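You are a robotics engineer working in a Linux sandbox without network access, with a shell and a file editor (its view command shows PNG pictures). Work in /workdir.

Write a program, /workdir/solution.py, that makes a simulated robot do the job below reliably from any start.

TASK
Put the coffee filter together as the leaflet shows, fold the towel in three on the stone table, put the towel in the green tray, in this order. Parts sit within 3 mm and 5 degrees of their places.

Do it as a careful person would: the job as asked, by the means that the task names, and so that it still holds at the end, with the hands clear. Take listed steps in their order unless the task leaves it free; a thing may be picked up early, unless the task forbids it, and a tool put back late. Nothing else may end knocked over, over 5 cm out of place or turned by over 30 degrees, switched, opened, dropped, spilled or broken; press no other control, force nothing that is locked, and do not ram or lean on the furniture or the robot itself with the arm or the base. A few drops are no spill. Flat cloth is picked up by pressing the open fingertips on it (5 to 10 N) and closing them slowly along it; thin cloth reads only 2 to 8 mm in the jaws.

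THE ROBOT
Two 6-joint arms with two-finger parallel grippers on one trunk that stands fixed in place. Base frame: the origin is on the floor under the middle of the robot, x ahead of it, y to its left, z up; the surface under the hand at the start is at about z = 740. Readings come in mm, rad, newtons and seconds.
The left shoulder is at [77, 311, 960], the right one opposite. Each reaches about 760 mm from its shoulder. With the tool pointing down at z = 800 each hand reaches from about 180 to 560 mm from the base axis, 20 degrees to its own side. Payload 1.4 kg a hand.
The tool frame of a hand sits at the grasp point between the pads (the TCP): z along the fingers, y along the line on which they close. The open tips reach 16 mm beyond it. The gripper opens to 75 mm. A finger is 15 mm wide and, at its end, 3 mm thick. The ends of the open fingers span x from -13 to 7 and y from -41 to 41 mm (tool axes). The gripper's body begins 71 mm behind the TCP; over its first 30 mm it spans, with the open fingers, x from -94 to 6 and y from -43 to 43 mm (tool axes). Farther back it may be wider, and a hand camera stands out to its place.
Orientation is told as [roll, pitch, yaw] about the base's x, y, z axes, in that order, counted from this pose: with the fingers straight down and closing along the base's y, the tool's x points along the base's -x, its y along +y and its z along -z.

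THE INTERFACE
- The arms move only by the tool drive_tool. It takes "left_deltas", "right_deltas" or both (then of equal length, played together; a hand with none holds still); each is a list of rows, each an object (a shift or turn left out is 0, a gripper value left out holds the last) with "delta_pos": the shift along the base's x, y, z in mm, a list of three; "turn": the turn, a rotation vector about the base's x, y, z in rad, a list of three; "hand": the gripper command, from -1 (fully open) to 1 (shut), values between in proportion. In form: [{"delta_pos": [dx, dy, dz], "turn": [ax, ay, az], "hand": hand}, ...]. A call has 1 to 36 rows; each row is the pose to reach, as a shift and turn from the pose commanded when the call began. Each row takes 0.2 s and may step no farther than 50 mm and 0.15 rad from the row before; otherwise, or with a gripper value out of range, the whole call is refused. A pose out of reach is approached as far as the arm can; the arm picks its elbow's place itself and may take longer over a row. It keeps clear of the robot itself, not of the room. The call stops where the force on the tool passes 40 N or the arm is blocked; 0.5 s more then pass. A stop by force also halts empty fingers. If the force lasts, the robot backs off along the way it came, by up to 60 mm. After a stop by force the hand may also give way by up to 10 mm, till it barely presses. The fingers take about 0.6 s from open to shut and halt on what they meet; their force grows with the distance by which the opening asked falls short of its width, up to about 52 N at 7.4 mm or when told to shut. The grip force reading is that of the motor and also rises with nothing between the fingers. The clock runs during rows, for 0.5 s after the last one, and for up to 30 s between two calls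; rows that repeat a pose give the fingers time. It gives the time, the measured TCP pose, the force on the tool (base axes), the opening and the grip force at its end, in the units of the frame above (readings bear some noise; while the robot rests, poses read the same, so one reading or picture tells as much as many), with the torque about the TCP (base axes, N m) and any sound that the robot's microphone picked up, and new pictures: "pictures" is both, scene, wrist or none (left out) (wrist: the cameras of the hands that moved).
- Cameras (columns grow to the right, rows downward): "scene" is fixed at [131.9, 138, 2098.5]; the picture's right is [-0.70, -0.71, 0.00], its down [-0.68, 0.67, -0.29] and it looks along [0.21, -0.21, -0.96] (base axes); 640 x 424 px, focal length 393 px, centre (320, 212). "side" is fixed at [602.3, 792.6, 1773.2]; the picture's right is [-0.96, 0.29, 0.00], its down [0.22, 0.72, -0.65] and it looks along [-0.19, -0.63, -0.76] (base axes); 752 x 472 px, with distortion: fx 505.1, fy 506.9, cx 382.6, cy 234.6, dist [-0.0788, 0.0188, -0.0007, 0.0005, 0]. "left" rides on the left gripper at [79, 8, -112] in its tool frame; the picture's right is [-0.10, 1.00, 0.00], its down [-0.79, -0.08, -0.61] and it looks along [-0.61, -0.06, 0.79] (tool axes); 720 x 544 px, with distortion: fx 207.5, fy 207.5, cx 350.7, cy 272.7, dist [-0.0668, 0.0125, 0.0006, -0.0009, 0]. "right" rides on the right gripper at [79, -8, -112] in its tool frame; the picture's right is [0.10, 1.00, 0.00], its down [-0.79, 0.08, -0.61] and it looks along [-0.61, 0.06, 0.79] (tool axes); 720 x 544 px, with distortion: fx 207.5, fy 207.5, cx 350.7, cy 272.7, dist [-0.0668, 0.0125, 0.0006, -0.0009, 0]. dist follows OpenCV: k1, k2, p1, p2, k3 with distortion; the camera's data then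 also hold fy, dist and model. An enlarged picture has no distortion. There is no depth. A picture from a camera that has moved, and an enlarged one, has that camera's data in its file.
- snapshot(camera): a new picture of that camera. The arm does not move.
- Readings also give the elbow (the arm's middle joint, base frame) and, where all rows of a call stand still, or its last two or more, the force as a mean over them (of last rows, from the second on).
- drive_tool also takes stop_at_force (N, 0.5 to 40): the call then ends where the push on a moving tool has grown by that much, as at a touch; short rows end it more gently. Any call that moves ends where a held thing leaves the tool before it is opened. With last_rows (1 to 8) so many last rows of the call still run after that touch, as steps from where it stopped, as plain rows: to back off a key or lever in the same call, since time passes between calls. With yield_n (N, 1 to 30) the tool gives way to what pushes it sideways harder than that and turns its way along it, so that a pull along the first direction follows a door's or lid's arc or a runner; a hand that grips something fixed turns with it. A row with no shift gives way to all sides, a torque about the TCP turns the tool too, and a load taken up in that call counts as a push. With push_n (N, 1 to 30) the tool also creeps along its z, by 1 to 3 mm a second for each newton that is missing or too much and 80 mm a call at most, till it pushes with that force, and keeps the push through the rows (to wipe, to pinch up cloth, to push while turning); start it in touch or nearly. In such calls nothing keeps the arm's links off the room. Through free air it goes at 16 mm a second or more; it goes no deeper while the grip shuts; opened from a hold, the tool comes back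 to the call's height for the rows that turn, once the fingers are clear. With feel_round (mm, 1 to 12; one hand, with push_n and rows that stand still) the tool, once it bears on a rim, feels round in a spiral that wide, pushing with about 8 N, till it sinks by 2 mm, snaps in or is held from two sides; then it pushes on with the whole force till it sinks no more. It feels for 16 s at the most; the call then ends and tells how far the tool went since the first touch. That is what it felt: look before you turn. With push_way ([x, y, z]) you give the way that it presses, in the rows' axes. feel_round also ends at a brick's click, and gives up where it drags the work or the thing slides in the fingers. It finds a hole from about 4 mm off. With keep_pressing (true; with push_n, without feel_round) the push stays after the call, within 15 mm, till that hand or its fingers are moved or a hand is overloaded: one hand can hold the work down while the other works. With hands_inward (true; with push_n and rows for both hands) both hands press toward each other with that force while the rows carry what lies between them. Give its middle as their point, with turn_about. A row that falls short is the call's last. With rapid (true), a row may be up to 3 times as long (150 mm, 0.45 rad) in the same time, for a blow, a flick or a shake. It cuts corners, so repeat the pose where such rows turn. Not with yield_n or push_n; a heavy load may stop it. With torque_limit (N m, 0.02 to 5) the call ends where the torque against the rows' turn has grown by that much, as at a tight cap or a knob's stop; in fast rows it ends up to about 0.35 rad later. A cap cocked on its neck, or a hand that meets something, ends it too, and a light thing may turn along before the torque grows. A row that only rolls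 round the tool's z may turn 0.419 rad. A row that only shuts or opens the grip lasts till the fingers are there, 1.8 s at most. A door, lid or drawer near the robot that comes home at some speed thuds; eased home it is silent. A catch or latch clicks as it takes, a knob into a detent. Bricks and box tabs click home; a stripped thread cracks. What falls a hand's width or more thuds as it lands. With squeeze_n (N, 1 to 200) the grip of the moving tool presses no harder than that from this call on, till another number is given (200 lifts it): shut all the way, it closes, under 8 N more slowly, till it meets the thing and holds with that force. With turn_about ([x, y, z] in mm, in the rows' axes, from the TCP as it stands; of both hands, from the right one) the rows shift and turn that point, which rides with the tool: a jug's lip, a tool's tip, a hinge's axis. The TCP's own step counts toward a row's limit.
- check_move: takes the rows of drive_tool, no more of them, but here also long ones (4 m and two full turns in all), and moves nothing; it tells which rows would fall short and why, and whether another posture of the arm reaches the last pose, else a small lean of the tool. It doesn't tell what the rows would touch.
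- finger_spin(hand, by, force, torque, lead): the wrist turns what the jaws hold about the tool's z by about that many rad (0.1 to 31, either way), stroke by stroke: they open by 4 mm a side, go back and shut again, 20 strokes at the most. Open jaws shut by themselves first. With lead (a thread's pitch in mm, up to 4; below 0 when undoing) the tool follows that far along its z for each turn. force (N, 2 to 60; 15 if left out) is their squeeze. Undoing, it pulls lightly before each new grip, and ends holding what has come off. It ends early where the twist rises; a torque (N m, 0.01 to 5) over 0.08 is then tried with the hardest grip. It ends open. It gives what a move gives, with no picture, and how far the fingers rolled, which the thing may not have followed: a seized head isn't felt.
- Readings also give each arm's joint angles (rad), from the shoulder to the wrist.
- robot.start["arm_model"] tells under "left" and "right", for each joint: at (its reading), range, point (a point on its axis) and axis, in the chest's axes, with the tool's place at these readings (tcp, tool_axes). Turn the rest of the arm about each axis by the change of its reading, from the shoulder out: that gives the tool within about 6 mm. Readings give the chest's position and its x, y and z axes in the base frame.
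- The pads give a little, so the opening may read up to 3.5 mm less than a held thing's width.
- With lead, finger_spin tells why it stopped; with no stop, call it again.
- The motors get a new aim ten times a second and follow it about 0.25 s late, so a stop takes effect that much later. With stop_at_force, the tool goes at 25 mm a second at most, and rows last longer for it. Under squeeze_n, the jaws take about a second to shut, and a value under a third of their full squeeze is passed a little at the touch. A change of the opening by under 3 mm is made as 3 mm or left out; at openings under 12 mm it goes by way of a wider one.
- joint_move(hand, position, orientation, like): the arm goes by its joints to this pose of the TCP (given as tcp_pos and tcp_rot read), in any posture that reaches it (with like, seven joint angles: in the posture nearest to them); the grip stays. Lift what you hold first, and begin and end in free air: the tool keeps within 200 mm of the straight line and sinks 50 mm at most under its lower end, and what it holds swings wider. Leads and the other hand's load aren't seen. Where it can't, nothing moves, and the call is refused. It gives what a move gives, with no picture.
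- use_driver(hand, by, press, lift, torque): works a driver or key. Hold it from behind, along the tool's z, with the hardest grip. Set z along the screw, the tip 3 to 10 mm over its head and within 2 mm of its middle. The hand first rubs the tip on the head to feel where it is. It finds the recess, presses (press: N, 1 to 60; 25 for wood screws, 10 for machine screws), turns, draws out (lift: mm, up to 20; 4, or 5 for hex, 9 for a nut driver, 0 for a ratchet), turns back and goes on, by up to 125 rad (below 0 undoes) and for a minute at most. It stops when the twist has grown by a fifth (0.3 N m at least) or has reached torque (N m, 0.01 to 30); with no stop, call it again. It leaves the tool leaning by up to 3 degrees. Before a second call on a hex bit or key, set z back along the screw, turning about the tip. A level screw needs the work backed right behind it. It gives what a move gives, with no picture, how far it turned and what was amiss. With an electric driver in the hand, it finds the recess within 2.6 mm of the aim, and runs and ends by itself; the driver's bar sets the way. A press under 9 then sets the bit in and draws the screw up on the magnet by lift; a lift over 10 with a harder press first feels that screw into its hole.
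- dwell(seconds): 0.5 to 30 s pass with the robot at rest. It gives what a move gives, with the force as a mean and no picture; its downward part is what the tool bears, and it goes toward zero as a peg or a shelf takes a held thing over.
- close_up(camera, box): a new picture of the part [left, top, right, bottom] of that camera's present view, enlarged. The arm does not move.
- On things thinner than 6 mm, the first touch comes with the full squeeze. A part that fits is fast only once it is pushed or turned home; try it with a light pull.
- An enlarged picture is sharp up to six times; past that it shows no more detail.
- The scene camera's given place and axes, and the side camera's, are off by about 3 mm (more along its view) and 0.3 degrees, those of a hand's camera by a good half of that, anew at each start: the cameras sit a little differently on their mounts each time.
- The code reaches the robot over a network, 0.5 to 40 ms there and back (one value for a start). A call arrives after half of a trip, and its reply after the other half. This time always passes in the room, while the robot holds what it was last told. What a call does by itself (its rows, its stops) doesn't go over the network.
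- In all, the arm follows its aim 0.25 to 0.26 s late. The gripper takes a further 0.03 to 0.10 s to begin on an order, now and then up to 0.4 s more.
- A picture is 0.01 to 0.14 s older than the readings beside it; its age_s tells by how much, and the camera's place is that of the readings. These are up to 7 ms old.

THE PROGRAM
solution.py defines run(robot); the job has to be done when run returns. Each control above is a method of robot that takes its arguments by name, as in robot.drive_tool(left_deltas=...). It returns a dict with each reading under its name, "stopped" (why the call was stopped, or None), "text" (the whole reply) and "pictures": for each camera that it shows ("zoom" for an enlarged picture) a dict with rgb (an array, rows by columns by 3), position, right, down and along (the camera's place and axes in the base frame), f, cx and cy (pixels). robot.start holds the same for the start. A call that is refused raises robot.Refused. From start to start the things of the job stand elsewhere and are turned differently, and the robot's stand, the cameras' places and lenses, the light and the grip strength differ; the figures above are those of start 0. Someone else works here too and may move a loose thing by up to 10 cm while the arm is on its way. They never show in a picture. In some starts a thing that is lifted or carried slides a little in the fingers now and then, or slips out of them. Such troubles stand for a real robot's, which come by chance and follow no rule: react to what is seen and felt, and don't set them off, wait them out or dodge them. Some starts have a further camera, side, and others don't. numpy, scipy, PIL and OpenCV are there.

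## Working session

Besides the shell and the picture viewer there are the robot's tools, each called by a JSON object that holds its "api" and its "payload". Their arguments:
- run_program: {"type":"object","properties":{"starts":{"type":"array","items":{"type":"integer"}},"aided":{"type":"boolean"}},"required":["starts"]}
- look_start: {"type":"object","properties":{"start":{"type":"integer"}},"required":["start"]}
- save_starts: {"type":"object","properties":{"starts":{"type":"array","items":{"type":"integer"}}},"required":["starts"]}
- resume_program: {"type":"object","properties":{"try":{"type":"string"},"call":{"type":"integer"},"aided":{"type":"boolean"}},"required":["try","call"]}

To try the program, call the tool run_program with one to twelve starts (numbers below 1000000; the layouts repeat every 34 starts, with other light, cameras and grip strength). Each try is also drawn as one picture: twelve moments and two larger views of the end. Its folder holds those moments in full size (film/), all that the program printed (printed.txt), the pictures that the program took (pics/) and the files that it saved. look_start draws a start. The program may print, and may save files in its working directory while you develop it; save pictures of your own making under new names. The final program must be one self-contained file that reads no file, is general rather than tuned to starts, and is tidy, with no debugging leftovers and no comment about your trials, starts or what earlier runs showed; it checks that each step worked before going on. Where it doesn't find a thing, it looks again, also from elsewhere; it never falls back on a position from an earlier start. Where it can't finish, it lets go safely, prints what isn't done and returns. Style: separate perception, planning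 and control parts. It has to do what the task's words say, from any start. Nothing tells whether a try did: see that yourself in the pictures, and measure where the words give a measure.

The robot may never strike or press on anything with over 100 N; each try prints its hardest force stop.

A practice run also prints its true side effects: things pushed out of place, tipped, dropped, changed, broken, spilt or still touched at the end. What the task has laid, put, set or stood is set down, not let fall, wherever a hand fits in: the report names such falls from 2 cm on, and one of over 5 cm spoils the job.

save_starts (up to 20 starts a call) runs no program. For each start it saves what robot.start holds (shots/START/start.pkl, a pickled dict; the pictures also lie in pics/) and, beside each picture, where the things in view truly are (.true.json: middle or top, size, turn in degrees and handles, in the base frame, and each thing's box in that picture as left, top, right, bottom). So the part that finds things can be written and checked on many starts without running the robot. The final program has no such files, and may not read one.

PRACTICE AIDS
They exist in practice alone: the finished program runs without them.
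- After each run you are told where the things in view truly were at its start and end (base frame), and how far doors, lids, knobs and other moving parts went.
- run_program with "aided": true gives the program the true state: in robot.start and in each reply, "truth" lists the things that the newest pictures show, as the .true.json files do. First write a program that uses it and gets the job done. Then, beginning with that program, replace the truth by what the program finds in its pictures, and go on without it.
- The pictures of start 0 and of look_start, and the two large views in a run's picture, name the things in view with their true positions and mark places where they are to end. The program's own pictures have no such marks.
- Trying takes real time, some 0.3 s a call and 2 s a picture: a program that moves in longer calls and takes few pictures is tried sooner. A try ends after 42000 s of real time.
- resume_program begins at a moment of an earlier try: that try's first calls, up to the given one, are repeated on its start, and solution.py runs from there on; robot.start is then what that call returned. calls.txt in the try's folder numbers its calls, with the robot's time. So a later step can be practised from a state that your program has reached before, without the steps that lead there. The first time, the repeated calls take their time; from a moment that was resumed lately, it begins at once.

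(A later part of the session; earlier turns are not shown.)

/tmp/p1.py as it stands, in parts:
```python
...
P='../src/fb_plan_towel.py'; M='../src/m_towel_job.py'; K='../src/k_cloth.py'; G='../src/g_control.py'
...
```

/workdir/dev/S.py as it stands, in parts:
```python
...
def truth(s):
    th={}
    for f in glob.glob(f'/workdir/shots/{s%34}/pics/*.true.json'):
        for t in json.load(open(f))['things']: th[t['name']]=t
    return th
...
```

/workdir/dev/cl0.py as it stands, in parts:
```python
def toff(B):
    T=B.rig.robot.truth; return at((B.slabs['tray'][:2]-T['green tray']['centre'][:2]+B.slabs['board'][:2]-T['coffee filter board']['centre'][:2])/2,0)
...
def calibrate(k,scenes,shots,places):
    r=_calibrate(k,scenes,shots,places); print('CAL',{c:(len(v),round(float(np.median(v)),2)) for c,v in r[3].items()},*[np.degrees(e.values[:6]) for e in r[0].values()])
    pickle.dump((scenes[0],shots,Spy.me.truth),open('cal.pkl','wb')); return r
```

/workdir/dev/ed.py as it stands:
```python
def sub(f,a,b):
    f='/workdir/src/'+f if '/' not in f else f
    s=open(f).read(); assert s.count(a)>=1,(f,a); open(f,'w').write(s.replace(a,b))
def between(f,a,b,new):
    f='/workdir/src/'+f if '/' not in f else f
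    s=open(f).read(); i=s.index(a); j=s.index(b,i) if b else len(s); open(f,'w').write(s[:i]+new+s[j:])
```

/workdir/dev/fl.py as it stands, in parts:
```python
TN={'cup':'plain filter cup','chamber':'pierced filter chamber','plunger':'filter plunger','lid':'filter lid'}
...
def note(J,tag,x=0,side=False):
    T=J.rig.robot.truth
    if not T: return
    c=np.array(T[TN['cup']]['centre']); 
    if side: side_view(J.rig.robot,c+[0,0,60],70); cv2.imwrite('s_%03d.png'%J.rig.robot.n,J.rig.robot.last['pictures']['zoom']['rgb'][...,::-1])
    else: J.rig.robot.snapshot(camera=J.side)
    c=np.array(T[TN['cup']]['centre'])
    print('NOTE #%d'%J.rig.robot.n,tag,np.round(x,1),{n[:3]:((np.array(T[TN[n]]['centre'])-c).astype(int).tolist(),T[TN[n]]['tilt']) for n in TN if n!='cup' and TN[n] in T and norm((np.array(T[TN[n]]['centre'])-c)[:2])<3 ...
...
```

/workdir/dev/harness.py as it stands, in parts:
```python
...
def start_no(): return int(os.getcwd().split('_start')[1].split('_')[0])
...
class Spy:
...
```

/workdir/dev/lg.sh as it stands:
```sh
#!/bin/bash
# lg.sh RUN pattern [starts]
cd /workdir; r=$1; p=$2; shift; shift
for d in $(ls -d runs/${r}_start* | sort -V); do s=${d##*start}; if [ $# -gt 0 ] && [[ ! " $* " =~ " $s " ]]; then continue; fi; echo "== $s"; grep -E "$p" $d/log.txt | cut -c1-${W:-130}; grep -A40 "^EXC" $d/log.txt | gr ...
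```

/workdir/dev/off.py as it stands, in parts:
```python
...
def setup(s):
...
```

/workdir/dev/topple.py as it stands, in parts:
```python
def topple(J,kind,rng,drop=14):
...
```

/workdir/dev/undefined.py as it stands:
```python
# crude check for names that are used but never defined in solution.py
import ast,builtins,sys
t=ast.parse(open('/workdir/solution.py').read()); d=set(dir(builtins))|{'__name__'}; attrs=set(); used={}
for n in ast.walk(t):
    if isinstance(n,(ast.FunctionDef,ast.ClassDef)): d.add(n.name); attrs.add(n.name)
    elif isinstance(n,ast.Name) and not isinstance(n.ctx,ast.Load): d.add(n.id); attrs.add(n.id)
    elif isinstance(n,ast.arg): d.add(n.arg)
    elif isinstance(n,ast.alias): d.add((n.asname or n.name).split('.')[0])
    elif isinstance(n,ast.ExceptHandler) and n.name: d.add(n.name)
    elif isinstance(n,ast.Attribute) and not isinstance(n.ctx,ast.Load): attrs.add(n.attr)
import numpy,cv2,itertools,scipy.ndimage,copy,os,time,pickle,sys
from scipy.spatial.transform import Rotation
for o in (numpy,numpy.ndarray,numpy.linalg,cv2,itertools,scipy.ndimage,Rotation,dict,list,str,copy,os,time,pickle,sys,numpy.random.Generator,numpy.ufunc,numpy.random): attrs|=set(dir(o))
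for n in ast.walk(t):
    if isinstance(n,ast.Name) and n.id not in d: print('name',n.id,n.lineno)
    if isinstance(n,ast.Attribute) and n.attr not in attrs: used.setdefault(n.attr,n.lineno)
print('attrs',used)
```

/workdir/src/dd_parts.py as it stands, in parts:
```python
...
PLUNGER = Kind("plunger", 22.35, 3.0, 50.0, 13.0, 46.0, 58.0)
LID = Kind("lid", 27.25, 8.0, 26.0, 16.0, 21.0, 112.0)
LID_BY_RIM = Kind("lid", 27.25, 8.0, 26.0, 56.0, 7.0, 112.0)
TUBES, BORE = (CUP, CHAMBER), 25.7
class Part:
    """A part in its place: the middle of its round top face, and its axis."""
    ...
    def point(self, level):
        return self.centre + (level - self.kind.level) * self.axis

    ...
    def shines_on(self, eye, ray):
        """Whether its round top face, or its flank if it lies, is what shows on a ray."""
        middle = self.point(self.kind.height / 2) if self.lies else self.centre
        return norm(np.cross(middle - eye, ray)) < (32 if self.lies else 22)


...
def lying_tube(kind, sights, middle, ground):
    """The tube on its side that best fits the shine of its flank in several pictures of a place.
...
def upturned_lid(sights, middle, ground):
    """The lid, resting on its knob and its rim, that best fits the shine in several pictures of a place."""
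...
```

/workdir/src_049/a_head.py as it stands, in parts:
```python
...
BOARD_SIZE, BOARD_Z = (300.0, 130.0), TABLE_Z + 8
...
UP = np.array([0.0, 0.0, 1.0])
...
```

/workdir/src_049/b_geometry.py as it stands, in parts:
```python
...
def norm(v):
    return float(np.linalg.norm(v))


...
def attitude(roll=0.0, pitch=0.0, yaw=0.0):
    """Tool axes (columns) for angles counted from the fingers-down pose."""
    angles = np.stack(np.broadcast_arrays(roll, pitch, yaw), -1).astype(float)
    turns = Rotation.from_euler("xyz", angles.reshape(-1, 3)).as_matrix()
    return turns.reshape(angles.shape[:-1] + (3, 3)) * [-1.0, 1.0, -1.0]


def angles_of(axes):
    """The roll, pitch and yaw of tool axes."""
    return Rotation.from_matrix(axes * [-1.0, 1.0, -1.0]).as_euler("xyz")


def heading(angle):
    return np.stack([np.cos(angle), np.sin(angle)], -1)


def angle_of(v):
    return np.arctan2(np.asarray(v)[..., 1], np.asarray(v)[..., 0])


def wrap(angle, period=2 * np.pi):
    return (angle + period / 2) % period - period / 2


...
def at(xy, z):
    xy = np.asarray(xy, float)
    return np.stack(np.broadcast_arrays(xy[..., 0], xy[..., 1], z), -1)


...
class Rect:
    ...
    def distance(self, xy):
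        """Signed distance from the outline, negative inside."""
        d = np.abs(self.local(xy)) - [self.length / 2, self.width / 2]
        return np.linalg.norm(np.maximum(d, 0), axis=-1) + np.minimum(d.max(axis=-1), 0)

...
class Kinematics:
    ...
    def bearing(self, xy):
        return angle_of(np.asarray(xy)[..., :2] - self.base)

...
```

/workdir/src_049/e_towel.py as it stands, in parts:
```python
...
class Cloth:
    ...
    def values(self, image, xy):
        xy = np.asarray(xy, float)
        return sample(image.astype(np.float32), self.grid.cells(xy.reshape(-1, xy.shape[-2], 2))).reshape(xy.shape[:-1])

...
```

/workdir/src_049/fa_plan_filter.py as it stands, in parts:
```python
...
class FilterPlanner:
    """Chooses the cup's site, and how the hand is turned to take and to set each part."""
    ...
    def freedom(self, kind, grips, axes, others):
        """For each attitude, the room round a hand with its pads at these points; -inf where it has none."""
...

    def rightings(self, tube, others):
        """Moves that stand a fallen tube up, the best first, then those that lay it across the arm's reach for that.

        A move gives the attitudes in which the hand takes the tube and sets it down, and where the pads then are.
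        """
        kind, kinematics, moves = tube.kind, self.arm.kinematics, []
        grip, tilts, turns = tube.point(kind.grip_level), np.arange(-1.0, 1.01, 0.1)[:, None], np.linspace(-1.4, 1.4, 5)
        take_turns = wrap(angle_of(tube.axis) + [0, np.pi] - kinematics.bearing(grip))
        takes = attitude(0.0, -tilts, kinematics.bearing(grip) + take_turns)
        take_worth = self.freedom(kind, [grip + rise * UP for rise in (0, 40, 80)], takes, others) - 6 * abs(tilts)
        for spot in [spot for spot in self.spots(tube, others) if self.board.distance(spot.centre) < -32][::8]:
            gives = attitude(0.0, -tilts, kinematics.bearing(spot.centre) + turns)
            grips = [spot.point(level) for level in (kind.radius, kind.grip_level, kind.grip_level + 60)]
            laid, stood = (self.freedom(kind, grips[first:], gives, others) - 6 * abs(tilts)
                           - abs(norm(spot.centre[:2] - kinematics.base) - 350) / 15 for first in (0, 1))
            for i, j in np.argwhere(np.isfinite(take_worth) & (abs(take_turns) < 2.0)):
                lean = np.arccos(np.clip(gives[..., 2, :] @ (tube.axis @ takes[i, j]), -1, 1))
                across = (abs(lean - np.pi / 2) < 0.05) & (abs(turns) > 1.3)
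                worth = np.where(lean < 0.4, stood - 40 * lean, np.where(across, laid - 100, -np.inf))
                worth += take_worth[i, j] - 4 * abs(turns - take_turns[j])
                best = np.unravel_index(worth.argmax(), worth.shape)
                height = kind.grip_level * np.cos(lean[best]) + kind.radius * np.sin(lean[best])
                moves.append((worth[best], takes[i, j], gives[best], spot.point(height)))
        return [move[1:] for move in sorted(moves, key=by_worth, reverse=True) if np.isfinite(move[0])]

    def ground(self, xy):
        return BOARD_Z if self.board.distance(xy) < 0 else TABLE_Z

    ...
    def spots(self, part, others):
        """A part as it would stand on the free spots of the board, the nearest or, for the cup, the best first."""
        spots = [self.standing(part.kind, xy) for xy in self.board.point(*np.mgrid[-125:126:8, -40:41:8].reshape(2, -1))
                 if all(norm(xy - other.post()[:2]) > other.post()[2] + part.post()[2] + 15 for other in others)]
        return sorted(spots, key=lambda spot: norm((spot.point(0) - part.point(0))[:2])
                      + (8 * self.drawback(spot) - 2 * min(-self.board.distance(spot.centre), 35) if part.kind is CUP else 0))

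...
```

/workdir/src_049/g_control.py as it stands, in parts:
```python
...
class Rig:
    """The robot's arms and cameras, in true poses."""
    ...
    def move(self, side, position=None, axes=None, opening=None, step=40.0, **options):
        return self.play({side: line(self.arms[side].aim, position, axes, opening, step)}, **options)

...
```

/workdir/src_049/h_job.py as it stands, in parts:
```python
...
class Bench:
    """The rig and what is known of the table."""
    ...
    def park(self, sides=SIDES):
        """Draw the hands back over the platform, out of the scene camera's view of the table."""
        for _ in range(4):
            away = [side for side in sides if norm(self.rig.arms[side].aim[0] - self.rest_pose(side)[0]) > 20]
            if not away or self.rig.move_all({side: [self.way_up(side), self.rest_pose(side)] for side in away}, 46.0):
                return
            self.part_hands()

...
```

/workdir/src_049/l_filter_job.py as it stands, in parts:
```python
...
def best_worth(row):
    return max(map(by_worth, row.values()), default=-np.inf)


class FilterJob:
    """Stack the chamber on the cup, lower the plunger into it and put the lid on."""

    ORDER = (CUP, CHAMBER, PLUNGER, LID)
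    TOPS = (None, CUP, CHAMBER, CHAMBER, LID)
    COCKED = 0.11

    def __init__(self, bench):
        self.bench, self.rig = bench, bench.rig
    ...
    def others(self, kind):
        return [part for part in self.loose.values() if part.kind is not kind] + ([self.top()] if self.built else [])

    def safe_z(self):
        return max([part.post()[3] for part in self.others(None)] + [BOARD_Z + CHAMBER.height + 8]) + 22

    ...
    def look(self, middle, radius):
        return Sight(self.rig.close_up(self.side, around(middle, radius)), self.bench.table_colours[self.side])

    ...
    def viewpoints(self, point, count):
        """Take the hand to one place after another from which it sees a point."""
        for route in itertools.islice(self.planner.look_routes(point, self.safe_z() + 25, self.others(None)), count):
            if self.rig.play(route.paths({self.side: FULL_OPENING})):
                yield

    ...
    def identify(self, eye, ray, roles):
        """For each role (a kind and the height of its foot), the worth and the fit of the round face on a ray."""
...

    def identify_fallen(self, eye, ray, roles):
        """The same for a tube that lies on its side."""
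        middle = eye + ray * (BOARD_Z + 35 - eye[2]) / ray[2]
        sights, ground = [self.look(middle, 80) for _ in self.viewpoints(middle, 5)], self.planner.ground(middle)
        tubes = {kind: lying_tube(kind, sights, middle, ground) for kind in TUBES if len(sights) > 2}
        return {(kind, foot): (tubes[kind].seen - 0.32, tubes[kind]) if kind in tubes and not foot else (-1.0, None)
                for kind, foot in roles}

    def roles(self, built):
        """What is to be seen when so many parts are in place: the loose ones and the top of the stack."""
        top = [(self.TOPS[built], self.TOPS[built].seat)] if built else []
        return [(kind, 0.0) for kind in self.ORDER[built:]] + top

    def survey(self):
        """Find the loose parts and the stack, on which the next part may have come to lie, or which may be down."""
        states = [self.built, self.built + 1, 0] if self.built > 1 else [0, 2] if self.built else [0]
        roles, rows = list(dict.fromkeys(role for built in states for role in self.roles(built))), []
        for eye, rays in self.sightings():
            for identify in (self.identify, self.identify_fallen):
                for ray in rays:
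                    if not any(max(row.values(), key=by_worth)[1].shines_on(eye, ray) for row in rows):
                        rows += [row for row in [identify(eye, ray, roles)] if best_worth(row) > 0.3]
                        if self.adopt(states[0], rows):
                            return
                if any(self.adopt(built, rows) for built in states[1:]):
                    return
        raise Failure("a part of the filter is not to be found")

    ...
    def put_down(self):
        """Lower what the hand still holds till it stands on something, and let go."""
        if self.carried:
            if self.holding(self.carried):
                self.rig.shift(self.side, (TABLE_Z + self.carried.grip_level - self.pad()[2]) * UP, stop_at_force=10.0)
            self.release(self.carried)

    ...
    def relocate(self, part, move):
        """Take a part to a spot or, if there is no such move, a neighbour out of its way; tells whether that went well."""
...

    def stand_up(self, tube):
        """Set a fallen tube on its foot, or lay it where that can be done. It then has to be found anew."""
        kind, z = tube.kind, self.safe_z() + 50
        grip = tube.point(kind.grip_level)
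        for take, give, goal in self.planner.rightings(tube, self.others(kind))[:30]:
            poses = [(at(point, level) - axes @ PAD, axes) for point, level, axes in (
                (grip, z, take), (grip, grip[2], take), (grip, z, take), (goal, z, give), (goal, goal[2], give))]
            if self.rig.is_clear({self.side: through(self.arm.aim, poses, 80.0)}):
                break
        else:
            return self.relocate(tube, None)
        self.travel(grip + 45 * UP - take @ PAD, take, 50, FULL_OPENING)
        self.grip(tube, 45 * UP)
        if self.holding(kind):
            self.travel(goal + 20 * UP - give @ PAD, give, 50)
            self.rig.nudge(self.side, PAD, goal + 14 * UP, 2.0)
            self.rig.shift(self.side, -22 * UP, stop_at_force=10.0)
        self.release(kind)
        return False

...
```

```bash
cd /workdir/dev; cat > /tmp/p.py <<'EOF'
from ed import *
between('l_filter_job.py','    def identify_fallen(','    def roles(','''    def identify_fallen(self, eye, ray, roles):
        """The same for a tube that lies on its side, and for the lid on its back."""
        middle, row = eye + ray * (BOARD_Z + 35 - eye[2]) / ray[2], {role: (-1.0, None) for role in roles}
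        sights, ground = [self.look(middle, 80) for _ in self.viewpoints(middle, 5)], self.planner.ground(middle)
        for kind, foot in roles:
            if len(sights) > 2 and not foot and kind is not PLUNGER:
                part = lying_tube(kind, sights, middle, ground) if kind in TUBES else upturned_lid(sights, middle, ground)
                row[kind, foot] = part.seen - (0.32 if kind in TUBES else 0.08), part
        return row

''')
sub('l_filter_job.py','''            for identify in (self.identify, self.identify_fallen):
                for ray in rays:
                    if not any(max(row.values(), key=by_worth)[1].shines_on(eye, ray) for row in rows):
                        rows += [row for row in [identify(eye, ray, roles)] if best_worth(row) > 0.3]
''','''            for identify, doubt in ((self.identify, 0.3), (self.identify_fallen, 0.6)):
                for ray in rays:
                    known = [row for row in rows if best_part(row).shines_on(eye, ray)]
                    if all(best_worth(row) < doubt and not best_part(row).lies for row in known):
                        found = identify(eye, ray, roles)
                        if best_worth(found) > 0.3:
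                            rows = [row for row in rows if not any(row is other for other in known)] + [found]
''')
sub('l_filter_job.py','''class FilterJob:''','''def best_part(row):
    return max(row.values(), key=by_worth)[1]


class FilterJob:''')
between('fa_plan_filter.py','    def rightings(','    def ground(','''    def rightings(self, part, others):
        """Moves that stand a fallen part up, the best first, then those that lay it across the arm's reach for that.

        A move gives the attitudes in which the hand takes the part and sets it down, and where the pads then are.
        """
        kind, kinematics, moves = part.kind, self.arm.kinematics, []
        grip, tilts, turns = part.point(kind.grip_level), np.arange(-1.0, 1.01, 0.1)[:, None], np.linspace(-1.4, 1.4, 5)
        take_turns = wrap(angle_of(part.axis) + [0, np.pi] - kinematics.bearing(grip))
        takes = attitude(0.0, -tilts, kinematics.bearing(grip) + take_turns)
        take_worth = self.freedom(kind, [grip + rise * UP for rise in (0, 40, 80)], takes, others) - 6 * abs(tilts)
        tipping = np.arctan2(kind.radius, kind.grip_level)
        levels = kind.radius * np.sin(part.tilt), max(kind.grip_level, 20), kind.grip_level + 60
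        for spot in [spot for spot in self.spots(part, others) if self.board.distance(spot.centre) < -32][::8]:
            gives = attitude(0.0, -tilts, kinematics.bearing(spot.centre) + turns)
            laid, stood = (self.freedom(kind, map(spot.point, levels[first:]), gives, others) - 6 * abs(tilts)
                           - abs(norm(spot.centre[:2] - kinematics.base) - 350) / 15 for first in (0, 1))
            for i, j in np.argwhere(np.isfinite(take_worth) & (abs(take_turns) < 2.0)):
                lean = np.arccos(np.clip(gives[..., 2, :] @ (part.axis @ takes[i, j]), -1, 1))
                across = (abs(lean - part.tilt) < 0.05) & (abs(turns) > 1.3)
                worth = np.where(lean < 0.72 * tipping, stood - 22 * lean / tipping, np.where(across, laid - 100, -np.inf))
                worth += take_worth[i, j] - 4 * abs(turns - take_turns[j])
                best = np.unravel_index(worth.argmax(), worth.shape)
                height = max(kind.grip_level * np.cos(lean[best]), 0) + kind.radius * np.sin(lean[best])
                moves.append((worth[best], takes[i, j], gives[best], spot.point(height)))
        return [move[1:] for move in sorted(moves, key=by_worth, reverse=True) if np.isfinite(move[0])]

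''')
between('l_filter_job.py','    def stand_up(','        for take, give, goal','''    def stand_up(self, part):
        """Set a fallen part on its foot, or lay it where that can be done. It then has to be found anew."""
        kind, z = part.kind, self.safe_z() + 50
        grip = part.point(kind.grip_level)
''')
sub('l_filter_job.py','self.planner.rightings(tube, self.others(kind))','self.planner.rightings(part, self.others(kind))')
sub('l_filter_job.py','return self.relocate(tube, None)','return self.relocate(part, None)')
sub('l_filter_job.py','self.grip(tube, 45 * UP)','self.grip(part, 45 * UP)')
EOF
PYTHONPATH=.:$PYTHONPATH python3 /tmp/p.py; cat ed.py; cat t57.py; ./lg.sh 049 'STEP|LYING|FILTERFAIL|NOTE|EXC' 145 | tail -40
```

```text
def sub(f,a,b):
    f='/workdir/src/'+f if '/' not in f else f
    s=open(f).read(); assert s.count(a)>=1,(f,a); open(f,'w').write(s.replace(a,b))
def between(f,a,b,new):
    f='/workdir/src/'+f if '/' not in f else f
    s=open(f).read(); i=s.index(a); j=s.index(b,i) if b else len(s); open(f,'w').write(s[:i]+new+s[j:])
from off import *
TN={'cup':'plain filter cup','chamber':'pierced filter chamber'}; K={'cup':CUP,'chamber':CHAMBER}
for s,k in ((122,'cup'),(124,'chamber'),(126,'chamber'),(127,'chamber'),(129,'chamber'),(130,'chamber'),(132,'chamber')):
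    name,ax,T,to,views,sc,col,side,slabs=loadp(f'../runs/046_start{s}/fallen_{k}.pkl'); c=np.array(T[TN[k]]['centre'])+to
    _,rig,B,_=setup(s%34); B.slabs=slabs; B.posts=[]; P=FilterPlanner(B.room,rig.arms)
    S=[Sight(v,col[side]) for v in views]; t0=time.time(); p=lying_tube(K[k],S,c+[5,5,0],P.ground(c)); t1=time.time()
    others=[Part(kd,np.array(T[n]['centre'])+to+(kd.level-kd.height/2)*UP) for kd,n in ((CUP,TN['cup']),(CHAMBER,TN['chamber']),(PLUNGER,'filter plunger'),(LID,'filter lid')) if kd is not K[k]]
    m=P.rightings(p,others); print(s,'seen %.2f'%p.seen,p.axis,ax,len(m),'%.1f %.1fs'%(t1-t0,time.time()-t1),*([angles_of(m[0][0]),angles_of(m[0][1]),m[0][2],'lean %.2f'%np.arccos((m[0][1]@m[0][0].T@p.axis)[2])] if m else []))
rng=np.random.default_rng(0); n=dict(direct=0,lay=0,none=0)
for k in range(150):
    _,rig,B,_=setup(int(rng.choice([0,1,3,6,9,12,21,27]))) if k%10==0 else (0,rig,B,0); B.posts=[]; P=FilterPlanner(B.room,rig.arms); xy=P.board.point(rng.uniform(-160,170),rng.uniform(-130,130)); a=at(heading(rng.uniform(0,6.28)),0)
    p=Part(CHAMBER,at(xy,P.ground(xy)+28)+34*a,a); m=P.rightings(p,[]); r='none' if not m else 'direct' if (m[0][1]@m[0][0].T@p.axis)[2]>.9 else 'lay'; n[r]+=1
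    if r=='none': print(r,xy.astype(int),a)
print(n)
STEP lidknob 0.00
STEP lidknob -0.29
STEP lidknob -0.78
STEP lidknob -0.49
STEP lidknob -0.30
STEP lidknob -0.74
LYING #1139 cup 3 seen 0.19 at [735.  126.8 768. ] axis [-0.7 -0.7 -0. ] err [ 266.1 -147.1   -9. ] 0
LYING #1139 chamber 3 seen 0.18 at [737.  120.8 768. ] axis [-0.4 -0.9 -0. ] err [ 269.1 -152.1  -65. ] 0
LYING #1148 cup 3 seen 0.17 at [731.  192.8 768. ] axis [0.2 1.  0. ] err [262.1 -81.1  -9. ] 0
LYING #1148 chamber 3 seen 0.20 at [731.  192.8 768. ] axis [0.2 1.  0. ] err [263.1 -80.1 -65. ] 0
LYING #1157 cup 3 seen 0.04 at [593.   94.8 768. ] axis [-0.8 -0.6 -0. ] err [ 124.1 -179.1   -9. ] 0
LYING #1157 chamber 3 seen 0.04 at [579.   84.8 768. ] axis [-0.8 -0.6 -0. ] err [ 111.1 -188.1  -65. ] 0
LYING #1166 cup 3 seen 0.17 at [731.  226.8 768. ] axis [ 0.1 -1.  -0. ] err [262.1 -47.1  -9. ] 0
LYING #1166 chamber 3 seen 0.19 at [729.  230.8 768. ] axis [-0. -1. -0.] err [261.1 -42.1 -65. ] 0
LYING #1175 cup 3 seen 0.05 at [589.  324.8 768. ] axis [-0.7 -0.7 -0. ] err [120.1  50.9  -9. ] 0
LYING #1175 chamber 3 seen 0.04 at [589.  324.8 768. ] axis [-0.5 -0.8 -0. ] err [121.1  51.9 -65. ] 0
STEP lidknob -0.52
STEP lidknob -0.32
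STEP lidknob -0.77
STEP lidknob 0.00
STEP lidknob -0.59
STEP lidknob -0.72
LYING #1219 cup 3 seen 0.26 at [731.  326.8 768. ] axis [-0.  1.  0.] err [262.1  52.9  -9. ] 0
LYING #1219 chamber 3 seen 0.28 at [731.  336.8 768. ] axis [0. 1. 0.] err [263.1  63.9 -65. ] 0
LYING #1228 cup 3 seen 0.02 at [669.  160.8 768. ] axis [ 0. -1. -0.] err [ 200.1 -113.1   -9. ] 0
LYING #1228 chamber 3 seen 0.03 at [669.  160.8 768. ] axis [ 0. -1. -0.] err [ 201.1 -112.1  -65. ] 0
LYING #1237 cup 3 seen 0.19 at [735.  112.8 768. ] axis [-0.7 -0.7 -0. ] err [ 266.1 -161.1   -9. ] 0
LYING #1237 chamber 3 seen 0.18 at [735.  112.8 768. ] axis [-1. -0. -0.] err [ 267.1 -160.1  -65. ] 0
STEP lidknob 0.00
STEP lidknob -0.32
STEP lidknob -0.84
STEP lidknob -0.97
STEP lidknob -0.26
STEP lidknob -0.72
LYING #1278 cup 5 seen 0.36 at [323.9 423.  768. ] axis [-0.1  1.   0. ] err [-145.   149.1   -9. ] 0
LYING #1278 chamber 5 seen 0.33 at [323.9 427.  768. ] axis [-0.1  1.   0. ] err [-144.   154.1  -65. ] 0
STEP lidknob -0.88
STEP lidknob -0.28
STEP lidknob -0.77
FILTERFAIL a part of the filter is not to be found
```

```bash
cd /workdir/dev; cat > e33.py <<'EOF'
def run(robot):
    spy=Spy(robot); B=Bench(Rig(spy)); B.calibrate(); J=FilterJob(B); FD['J']=J; s=start_no(); rng=np.random.default_rng(s)
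    if s not in (145,93):
        J.survey()
        for k in range(1):
            try: r=topple(J,LID,rng)
            except Failure as e: print('NOTE fail',e); J.put_down(); r=None
        print('NOTE start t%d'%spy.t); J=FilterJob(B); FD['J']=J
    try: J.run()
    except Failure as e: print('FILTERFAIL',e)
    note(J,'END'); B.park(); print('DONE t%d'%spy.t)
EOF
cat >> fl.py <<'EOF'
_ul=upturned_lid
def upturned_lid(sights,middle,ground):
    p=_ul(sights,middle,ground); J=FD['J']; t=J.rig.robot.truth.get(TN['lid']); n=J.rig.robot.n
    print('LYING #%d'%n,'lid',len(sights),'seen %.2f'%p.seen,'at',p.point(13),'axis',p.axis,'err',t and p.point(13)-t['centre']-toff(J.bench),t and t['tilt']); return p
EOF
cat > t62.py <<'EOF'
from off import *
rng=np.random.default_rng(0); n=dict(direct=0,lay=0,none=0)
for k in range(60):
    _,rig,B,_=setup(int(rng.choice([0,1,3,6,9,12,21,27]))) if k%10==0 else (0,rig,B,0); B.posts=[]; P=FilterPlanner(B.room,rig.arms); xy=P.board.point(rng.uniform(-160,170),rng.uniform(-130,130)); a=at(np.sin(.66)*heading(rng.uniform(0,6.28)),-np.cos(.66))
    p=Part(LID_BY_RIM,at(xy,P.ground(xy)+16.7),a); m=P.rightings(p,[]); z=m and (m[0][1]@m[0][0].T@p.axis)[2]; r='none' if not m else 'direct' if z>.5 else 'lay'; n[r]+=1
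    if r=='none' or k<12: print(r,xy.astype(int),a,m and np.degrees(np.arccos(z)),m and angles_of(m[0][0]),m and angles_of(m[0][1]))
print(n)
EOF
./mk.sh harness.py cl0.py cl1.py fl.py topple.py e33.py; python3 undefined.py; python3 t62.py; python3 t57.py | tail -12
```

```text
attrs {'ModuleType': 2851, 'co_name': 2968, 'dwell': 2990, 'snapshot': 2990, 'mid': 2886, 'f_code': 2968, 'drive_tool': 1749, 'format_exc': 3008, 'check_move': 1819}
lay [354 234] [ 0.61  0.06 -0.79] 142.18478552136565 [-0.   0.   0.1] [0.   0.   1.57]
direct [545 451] [-0.48 -0.38 -0.79] 50.511538300433976 [-0.   -0.8   0.67] [0.   0.8  1.48]
lay [513 357] [ 0.56 -0.24 -0.79] 142.18478552136565 [ 0.    0.   -0.41] [ 0.    0.   -1.32]
lay [534 215] [ 0.38 -0.48 -0.79] 142.1847855213657 [ 0.  -0.1 -0.9] [ 0.   -0.1  -1.28]
direct [286 417] [ 0.28  0.55 -0.79] 50.511538300433976 [0.  0.7 1.1] [-0.   -0.9   0.87]
direct [557 354] [-0.19  0.58 -0.79] 50.51153830043397 [ 0.   -0.8  -1.26] [-0.    0.8  -1.32]
lay [405 228] [ 0.44  0.43 -0.79] 142.18478552136565 [0.   0.   0.78] [0.   0.   1.45]
direct [495 385] [-0.46 -0.41 -0.79] 50.51153830043398 [-0.   -0.8   0.72] [-0.    0.8   1.45]
lay [405 480] [ 0.61 -0.08 -0.79] 142.18478552136565 [ 0.    0.   -0.12] [ 0.    0.   -1.16]
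direct [500 385] [-0.23 -0.57 -0.79] 50.511538300433976 [-0.   -0.8   1.18] [-0.    0.8   1.45]
direct [324 233] [-0.11 -0.6  -0.79] 50.51153830043399 [ 0.    0.7  -1.75] [-0.   -0.9  -1.39]
direct [377 268] [-0.61  0.06 -0.79] 50.511538300433976 [ 0.   -0.8  -0.09] [0.   0.8  1.46]
{'direct': 33, 'lay': 27, 'none': 0}
122 seen 0.67 [-0.49  0.87  0.  ] [-0.53  0.78  0.33] 140 0.2 0.1s [ 0.   -0.7  -1.06] [ 0.    0.9  -1.54] [421.01 248.19 786.78] lean 0.03
124 seen 0.82 [-0.03  1.    0.  ] [-0.02  0.9   0.43] 126 0.2 0.1s [ 0.   -0.2  -1.54] [ 0.    1.   -1.57] [380.87 245.17 802.61] lean 0.37
126 seen 0.81 [-0.42  0.91  0.  ] [-0.41  0.91  0.09] 243 0.2 0.1s [ 0.   -0.9  -1.14] [ 0.    0.6  -1.25] [298.68 335.61 797.81] lean 0.07
127 seen 0.78 [0.57 0.82 0.  ] [ 0.53  0.85 -0.02] 25 0.1 0.0s [0.   0.2  0.96] [-0.   -1.    0.59] [363.15 267.95 802.61] lean 0.37
129 seen 0.72 [0.32 0.95 0.  ] [0.33 0.91 0.23] 26 0.1 0.0s [0.   0.6  1.24] [-0.   -1.    1.18] [391.55 226.71 796.78] lean 0.03
130 seen 0.77 [-0.83 -0.56 -0.  ] [ 0.18  0.98 -0.07] 74 0.2 0.1s [0.  0.1 0.6] [0.   0.1  1.58] [394.48 361.49 775.25] lean 1.57
132 seen 0.81 [0.25 0.97 0.  ] [0.25 0.94 0.24] 605 0.2 0.2s [0.   0.5  1.32] [ 0.   -1.    0.84] [408.81 348.98 797.81] lean 0.07
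none [197 302] [-1.   -0.08  0.  ]
none [559 395] [-0.27  0.96  0.  ]
{'direct': 115, 'lay': 33, 'none': 2}
```

{"api": "run_program", "payload": {"starts": [145,93,152,153,154,155,157,158], "aided": true}}

```text
start 145: the program ran to its end; ended at 277 s after 284 calls; force stops 0; side effects: none; picture: runs/050_start145/film.png
truly, at the start (base frame, mm): plain filter cup middle [554.0, 298.0, 777.0], turned -171.0 degrees; pierced filter chamber middle [398.0, 247.0, 782.0], turned 94.0 degrees; filter plunger middle [271.0, 202.0, 770.0], turned 70.0 degrees; filter lid middle [291.0, 314.0, 759.0], turned -177.0 degrees; towel middle [346.0, -33.0, 758.0], its own corners [[423.0, -16.0, 741.0], [453.0, -107.0, 741.0], [405.0, -119.0, 772.0], [238.0, -23.0, 750.0]], 25% lying open; stone table top [595.0, -50.0, 740.0], turned -90.0 degrees; towel tray top [453.0, -388.0, 744.0], turned -81.0 degrees; coffee filter board middle [433.0, 249.0, 744.0], turned -86.0 degrees; green tray middle [453.0, -388.0, 751.0], turned -81.0 degrees
truly, at the end (base frame, mm): plain filter cup middle [481.0, 275.0, 777.0], turned -177.0 degrees; pierced filter chamber middle [481.0, 276.0, 833.0], turned 97.0 degrees; filter plunger middle [481.0, 274.0, 831.0], turned 147.0 degrees; filter lid middle [482.0, 276.0, 873.0], turned 132.0 degrees; towel middle [346.0, -33.0, 758.0], its own corners [[423.0, -16.0, 741.0], [453.0, -107.0, 741.0], [405.0, -119.0, 772.0], [238.0, -23.0, 750.0]], 25% lying open; stone table top [595.0, -50.0, 740.0], turned -90.0 degrees; towel tray top [453.0, -388.0, 744.0], turned -81.0 degrees; coffee filter board middle [433.0, 249.0, 744.0], turned -86.0 degrees; green tray middle [453.0, -388.0, 751.0],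 turned -81.0 degrees

start 93: the program ran to its end; ended at 430 s after 415 calls; force stops 0; side effects: none; picture: runs/050_start93/film.png
truly, at the start (base frame, mm): plain filter cup middle [517.0, 305.0, 777.0], turned -135.0 degrees; pierced filter chamber middle [271.0, 292.0, 779.0], turned 89.0 degrees; filter plunger middle [323.0, 214.0, 773.0], turned -86.0 degrees; filter lid middle [416.0, 193.0, 761.0], turned 110.0 degrees; towel middle [495.0, -51.0, 763.0], its own corners [[541.0, -52.0, 741.0], [520.0, -154.0, 741.0], [537.0, -134.0, 766.0], [507.0, 54.0, 741.0]], 22% lying open; stone table top [595.0, -50.0, 740.0], turned -90.0 degrees; towel tray top [403.0, -402.0, 744.0], turned -77.0 degrees; coffee filter board middle [397.0, 234.0, 744.0], turned -80.0 degrees; green tray middle [403.0, -402.0, 751.0], turned -77.0 degrees
truly, at the end (base frame, mm): plain filter cup middle [477.0, 272.0, 777.0], turned -137.0 degrees; pierced filter chamber middle [477.0, 272.0, 833.0], turned 49.0 degrees; filter plunger middle [477.0, 271.0, 831.0], turned -71.0 degrees; filter lid middle [476.0, 272.0, 873.0], turned 123.0 degrees; towel middle [495.0, -51.0, 763.0], its own corners [[541.0, -52.0, 741.0], [520.0, -154.0, 741.0], [537.0, -134.0, 766.0], [507.0, 54.0, 741.0]], 22% lying open; stone table top [595.0, -50.0, 740.0], turned -90.0 degrees; towel tray top [403.0, -402.0, 744.0], turned -77.0 degrees; coffee filter board middle [397.0, 234.0, 744.0], turned -80.0 degrees; green tray middle [403.0, -402.0, 751.0], turned -77.0 degrees

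start 152: the program ran to its end; ended at 304 s after 294 calls; force stops 0; side effects: none; picture: runs/050_start152/film.png
truly, at the start (base frame, mm): plain filter cup middle [589.0, 187.0, 776.0], turned 110.0 degrees; pierced filter chamber middle [587.0, 276.0, 780.0], turned -50.0 degrees; filter plunger middle [294.0, 280.0, 770.0], turned -36.0 degrees; filter lid middle [326.0, 133.0, 760.0], turned 92.0 degrees; towel middle [423.0, -103.0, 759.0], its own corners [[476.0, -99.0, 741.0], [448.0, -193.0, 741.0], [430.0, -208.0, 749.0], [319.0, -25.0, 741.0]], 24% lying open; stone table top [595.0, -100.0, 740.0], turned -90.0 degrees; towel tray top [406.0, -390.0, 744.0], turned -98.0 degrees; green tray middle [406.0, -390.0, 751.0], turned -98.0 degrees; coffee filter board middle [428.0, 210.0, 744.0], turned -87.0 degrees
truly, at the end (base frame, mm): plain filter cup middle [468.0, 227.0, 777.0], turned 90.0 degrees; pierced filter chamber middle [469.0, 228.0, 833.0], turned -58.0 degrees; filter plunger middle [467.0, 228.0, 831.0], turned 3.0 degrees; filter lid middle [470.0, 227.0, 873.0], turned 145.0 degrees; towel middle [423.0, -103.0, 759.0], its own corners [[476.0, -99.0, 741.0], [448.0, -193.0, 741.0], [430.0, -208.0, 749.0], [319.0, -25.0, 741.0]], 24% lying open; stone table top [595.0, -100.0, 740.0], turned -90.0 degrees; towel tray top [406.0, -390.0, 744.0], turned -98.0 degrees; green tray middle [406.0, -390.0, 751.0], turned -98.0 degrees; coffee filter board middle [428.0, 210.0, 744.0], turned -87.0 degrees

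start 153: the program ran to its end; ended at 300 s after 297 calls; force stops 0; side effects: none; picture: runs/050_start153/film.png
truly, at the start (base frame, mm): plain filter cup middle [533.0, 164.0, 776.0], turned -52.0 degrees; pierced filter chamber middle [339.0, 163.0, 782.0], turned 92.0 degrees; filter plunger middle [216.0, 98.0, 771.0], turned 155.0 degrees; filter lid middle [409.0, 165.0, 761.0], turned 92.0 degrees; towel middle [385.0, -124.0, 770.0], its own corners [[435.0, -132.0, 741.0], [400.0, -218.0, 741.0], [434.0, -193.0, 776.0], [354.0, -11.0, 741.0]], 16% lying open; stone table top [545.0, -150.0, 740.0], turned -90.0 degrees; towel tray top [376.0, -465.0, 744.0], turned -90.0 degrees; coffee filter board middle [374.0, 164.0, 744.0], turned -88.0 degrees; green tray middle [376.0, -465.0, 751.0], turned -90.0 degrees
truly, at the end (base frame, mm): plain filter cup middle [376.0, 195.0, 777.0], turned -53.0 degrees; pierced filter chamber middle [376.0, 195.0, 833.0], turned 122.0 degrees; filter lid middle [377.0, 194.0, 873.0], turned 125.0 degrees; towel middle [385.0, -124.0, 770.0], its own corners [[435.0, -132.0, 741.0], [400.0, -218.0, 741.0], [434.0, -193.0, 776.0], [354.0, -11.0, 741.0]], 16% lying open; stone table top [545.0, -150.0, 740.0], turned -90.0 degrees; towel tray top [376.0, -465.0, 744.0], turned -90.0 degrees; green tray middle [376.0, -465.0, 751.0], turned -90.0 degrees; coffee filter board middle [374.0, 164.0, 744.0], turned -88.0 degrees

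start 154: the program ran to its end; ended at 267 s after 273 calls; force stops 0; side effects: none; picture: runs/050_start154/film.png
truly, at the start (base frame, mm): plain filter cup middle [522.0, 301.0, 777.0], turned 0.0 degrees; pierced filter chamber middle [450.0, 219.0, 778.0], turned 78.0 degrees; filter plunger middle [273.0, 354.0, 773.0], turned -101.0 degrees; filter lid middle [354.0, 268.0, 761.0], turned 75.0 degrees; towel middle [335.0, 17.0, 764.0], its own corners [[394.0, 20.0, 741.0], [385.0, -72.0, 741.0], [361.0, -94.0, 742.0], [269.0, 21.0, 757.0]], 18% lying open; stone table top [545.0, 0.0, 740.0], turned -90.0 degrees; towel tray top [370.0, -239.0, 744.0], turned -105.0 degrees; coffee filter board middle [385.0, 307.0, 744.0], turned -94.0 degrees; green tray middle [370.0, -239.0, 751.0], turned -105.0 degrees
truly, at the end (base frame, mm): plain filter cup middle [491.0, 306.0, 777.0], turned 13.0 degrees; pierced filter chamber middle [491.0, 306.0, 833.0], turned 92.0 degrees; filter plunger middle [491.0, 305.0, 831.0], turned -172.0 degrees; filter lid middle [491.0, 306.0, 873.0], turned 45.0 degrees; towel middle [335.0, 17.0, 764.0], its own corners [[394.0, 20.0, 741.0], [385.0, -72.0, 741.0], [361.0, -94.0, 742.0], [269.0, 21.0, 757.0]], 18% lying open; stone table top [545.0, 0.0, 740.0], turned -90.0 degrees; towel tray top [370.0, -239.0, 744.0], turned -105.0 degrees; coffee filter board middle [385.0, 307.0, 744.0], turned -94.0 degrees; green tray middle [370.0, -239.0, 751.0], turned -105.0 degrees

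start 155: the program ran to its end; ended at 307 s after 300 calls; force stops 0; side effects: none; picture: runs/050_start155/film.png
truly, at the start (base frame, mm): plain filter cup middle [247.0, 187.0, 774.0], turned -2.0 degrees; pierced filter chamber middle [344.0, 296.0, 782.0], turned 2.0 degrees; filter plunger middle [257.0, 329.0, 773.0], turned 26.0 degrees; filter lid middle [422.0, 345.0, 758.0], turned 4.0 degrees; towel middle [381.0, -62.0, 764.0], its own corners [[422.0, -57.0, 741.0], [394.0, -155.0, 741.0], [406.0, -154.0, 761.0], [314.0, -8.0, 773.0]], 18% lying open; stone table top [545.0, -50.0, 740.0], turned -90.0 degrees; towel tray top [380.0, -394.0, 744.0], turned -85.0 degrees; coffee filter board middle [349.0, 266.0, 744.0], turned -90.0 degrees; green tray middle [380.0, -394.0, 751.0], turned -85.0 degrees
truly, at the end (base frame, mm): plain filter cup middle [412.0, 265.0, 777.0], turned -2.0 degrees; pierced filter chamber middle [413.0, 265.0, 833.0], turned -8.0 degrees; filter plunger middle [413.0, 264.0, 831.0], turned -57.0 degrees; filter lid middle [413.0, 265.0, 873.0], turned 14.0 degrees; towel middle [381.0, -62.0, 764.0], its own corners [[422.0, -57.0, 741.0], [394.0, -155.0, 741.0], [406.0, -154.0, 761.0], [314.0, -8.0, 773.0]], 18% lying open; stone table top [545.0, -50.0, 740.0], turned -90.0 degrees; towel tray top [380.0, -394.0, 744.0], turned -85.0 degrees; coffee filter board middle [349.0, 266.0, 744.0], turned -90.0 degrees; green tray middle [380.0, -394.0, 751.0], turned -85.0 degrees

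start 157: the program ran to its end; ended at 249 s after 258 calls; force stops 0; side effects: none; picture: runs/050_start157/film.png
truly, at the start (base frame, mm): plain filter cup middle [505.0, 349.0, 777.0], turned 122.0 degrees; pierced filter chamber middle [379.0, 295.0, 782.0], turned -157.0 degrees; filter plunger middle [305.0, 430.0, 771.0], turned 129.0 degrees; filter lid middle [268.0, 295.0, 758.0], turned -113.0 degrees; towel middle [484.0, 71.0, 764.0], its own corners [[532.0, 61.0, 741.0], [515.0, -48.0, 741.0], [507.0, -15.0, 758.0], [495.0, 210.0, 741.0]], 21% lying open; stone table top [595.0, 50.0, 740.0], turned -90.0 degrees; towel tray top [421.0, -183.0, 744.0], turned -88.0 degrees; coffee filter board middle [432.0, 350.0, 744.0], turned -93.0 degrees; green tray middle [421.0, -183.0, 751.0], turned -88.0 degrees
truly, at the end (base frame, mm): plain filter cup middle [469.0, 347.0, 777.0], turned 123.0 degrees; pierced filter chamber middle [470.0, 347.0, 833.0], turned -150.0 degrees; filter plunger middle [470.0, 346.0, 831.0], turned 107.0 degrees; filter lid middle [470.0, 348.0, 873.0], turned -107.0 degrees; towel middle [484.0, 71.0, 764.0], its own corners [[532.0, 61.0, 741.0], [515.0, -48.0, 741.0], [507.0, -15.0, 758.0], [495.0, 210.0, 741.0]], 21% lying open; stone table top [595.0, 50.0, 740.0], turned -90.0 degrees; towel tray top [421.0, -183.0, 744.0], turned -88.0 degrees; coffee filter board middle [432.0, 350.0, 744.0], turned -93.0 degrees; green tray middle [421.0, -183.0, 751.0], turned -88.0 degrees

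start 158: the program ran to its end; ended at 279 s after 289 calls; force stops 0; side effects: none; picture: runs/050_start158/film.png
truly, at the start (base frame, mm): plain filter cup middle [549.0, 227.0, 777.0], turned -105.0 degrees; pierced filter chamber middle [441.0, 234.0, 782.0], turned 107.0 degrees; filter plunger middle [300.0, 336.0, 771.0], turned 175.0 degrees; filter lid middle [278.0, 183.0, 758.0], turned -88.0 degrees; towel middle [459.0, -85.0, 767.0], its own corners [[502.0, -104.0, 741.0], [451.0, -160.0, 741.0], [502.0, -169.0, 756.0], [407.0, -60.0, 799.0]], 15% lying open; stone table top [595.0, -50.0, 740.0], turned -90.0 degrees; towel tray top [420.0, -321.0, 744.0], turned -72.0 degrees; coffee filter board middle [430.0, 260.0, 744.0], turned -90.0 degrees; green tray middle [420.0, -321.0, 751.0], turned -72.0 degrees
truly, at the end (base frame, mm): plain filter cup middle [479.0, 299.0, 777.0], turned -76.0 degrees; pierced filter chamber middle [479.0, 300.0, 833.0], turned 90.0 degrees; filter lid middle [477.0, 300.0, 873.0], turned -11.0 degrees; towel middle [459.0, -85.0, 767.0], its own corners [[502.0, -104.0, 741.0], [451.0, -160.0, 741.0], [502.0, -169.0, 756.0], [407.0, -60.0, 799.0]], 15% lying open; stone table top [595.0, -50.0, 740.0], turned -90.0 degrees; towel tray top [420.0, -321.0, 744.0], turned -72.0 degrees; green tray middle [420.0, -321.0, 751.0], turned -72.0 degrees; coffee filter board middle [430.0, 260.0, 744.0], turned -90.0 degrees
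```

```bash
cd /workdir/dev; ./lg.sh 050 'LYING|RIGHT|NOTE (top|no|start|fail)|FILTERFAIL|EXC|DONE'
```

```text
== 93
LYING #178 lid 3 seen 0.06 at [513.9 284.1 760.8] axis [ 0.6 -0.2 -0.8] err [100.8  81.7  -0.2] 0
LYING #178 cup 3 seen 0.07 at [495.  288.4 776. ] axis [ 1.  -0.1 -0. ] err [20.8  7.  -1. ] 0
LYING #178 chamber 3 seen 0.07 at [495.  288.4 776. ] axis [ 1.  -0.1 -0. ] err [ 21.8   7.  -57. ] 0
LYING #223 lid 3 seen 0.03 at [638.8 433.9 752.8] axis [-0.5  0.3 -0.8] err [225.7 231.5  -8.2] 0
LYING #223 cup 3 seen 0.03 at [625.  416.4 768. ] axis [ 0.4 -0.9 -0. ] err [150.8 135.   -9. ] 0
LYING #223 chamber 3 seen 0.03 at [625.  416.4 768. ] axis [ 0.3 -0.9 -0. ] err [151.8 135.  -65. ] 0
LYING #238 lid 5 seen 0.12 at [413.7  64.4 752.8] axis [-0.2  0.6 -0.8] err [   0.5 -138.1   -8.2] 0
LYING #238 cup 5 seen 0.09 at [415.   58.4 768. ] axis [-0.1 -1.  -0. ] err [ -59.2 -223.    -9. ] 0
LYING #238 chamber 5 seen 0.09 at [413.   54.4 768. ] axis [-0.2 -1.  -0. ] err [ -60.2 -227.   -65. ] 0
LYING #247 lid 3 seen 0.14 at [466.4   7.1 752.8] axis [-0.3  0.5 -0.8] err [  53.3 -195.4   -8.2] 0
LYING #247 cup 3 seen 0.16 at [469.   -1.6 768. ] axis [-0.4  0.9  0. ] err [  -5.2 -283.    -9. ] 0
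LYING #247 chamber 3 seen 0.15 at [467.   -5.6 768. ] axis [ 0.1 -1.  -0. ] err [  -6.2 -287.   -65. ] 0
LYING #256 lid 3 seen 0.03 at [670.5  49.3 752.8] axis [-0.  -0.6 -0.8] err [ 257.3 -153.1   -8.2] 0
LYING #256 cup 3 seen 0.03 at [645.   56.4 768. ] axis [0.2 1.  0. ] err [ 170.8 -225.    -9. ] 0
LYING #256 chamber 3 seen 0.03 at [645.   56.4 768. ] axis [0.2 1.  0. ] err [ 171.8 -225.   -65. ] 0
DONE t430
== 145
DONE t277
== 152
NOTE no pick
NOTE start t97
DONE t304
== 153
NOTE toppled lid axis [0.2 1.  0.1] {'name': 'filter lid', 'centre': [431.0, 138.0, 761.0], 'size': [56.0, 56.0, 26.0], 'yaw': 142
NOTE start t93
DONE t300
== 154
NOTE toppled lid axis [-0.4 -0.9  0.1] {'name': 'filter lid', 'centre': [405.0, 341.0, 761.0], 'size': [56.0, 56.0, 26.0], 'yaw': 
NOTE start t93
DONE t267
== 155
NOTE toppled lid axis [-0.7  0.7  0.2] {'name': 'filter lid', 'centre': [461.0, 93.0, 753.0], 'size': [56.0, 56.0, 26.0], 'yaw': -
NOTE start t99
DONE t306
== 157
NOTE toppled lid axis [-0.5  0.9  0.1] {'name': 'filter lid', 'centre': [601.0, 161.0, 753.0], 'size': [56.0, 56.0, 26.0], 'yaw': 
NOTE start t90
DONE t249
== 158
NOTE toppled lid axis [-0.2 -0.2  1. ] {'name': 'filter lid', 'centre': [272.0, 183.0, 758.0], 'size': [56.0, 56.0, 26.0], 'yaw': 
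NOTE start t93
DONE t278
```

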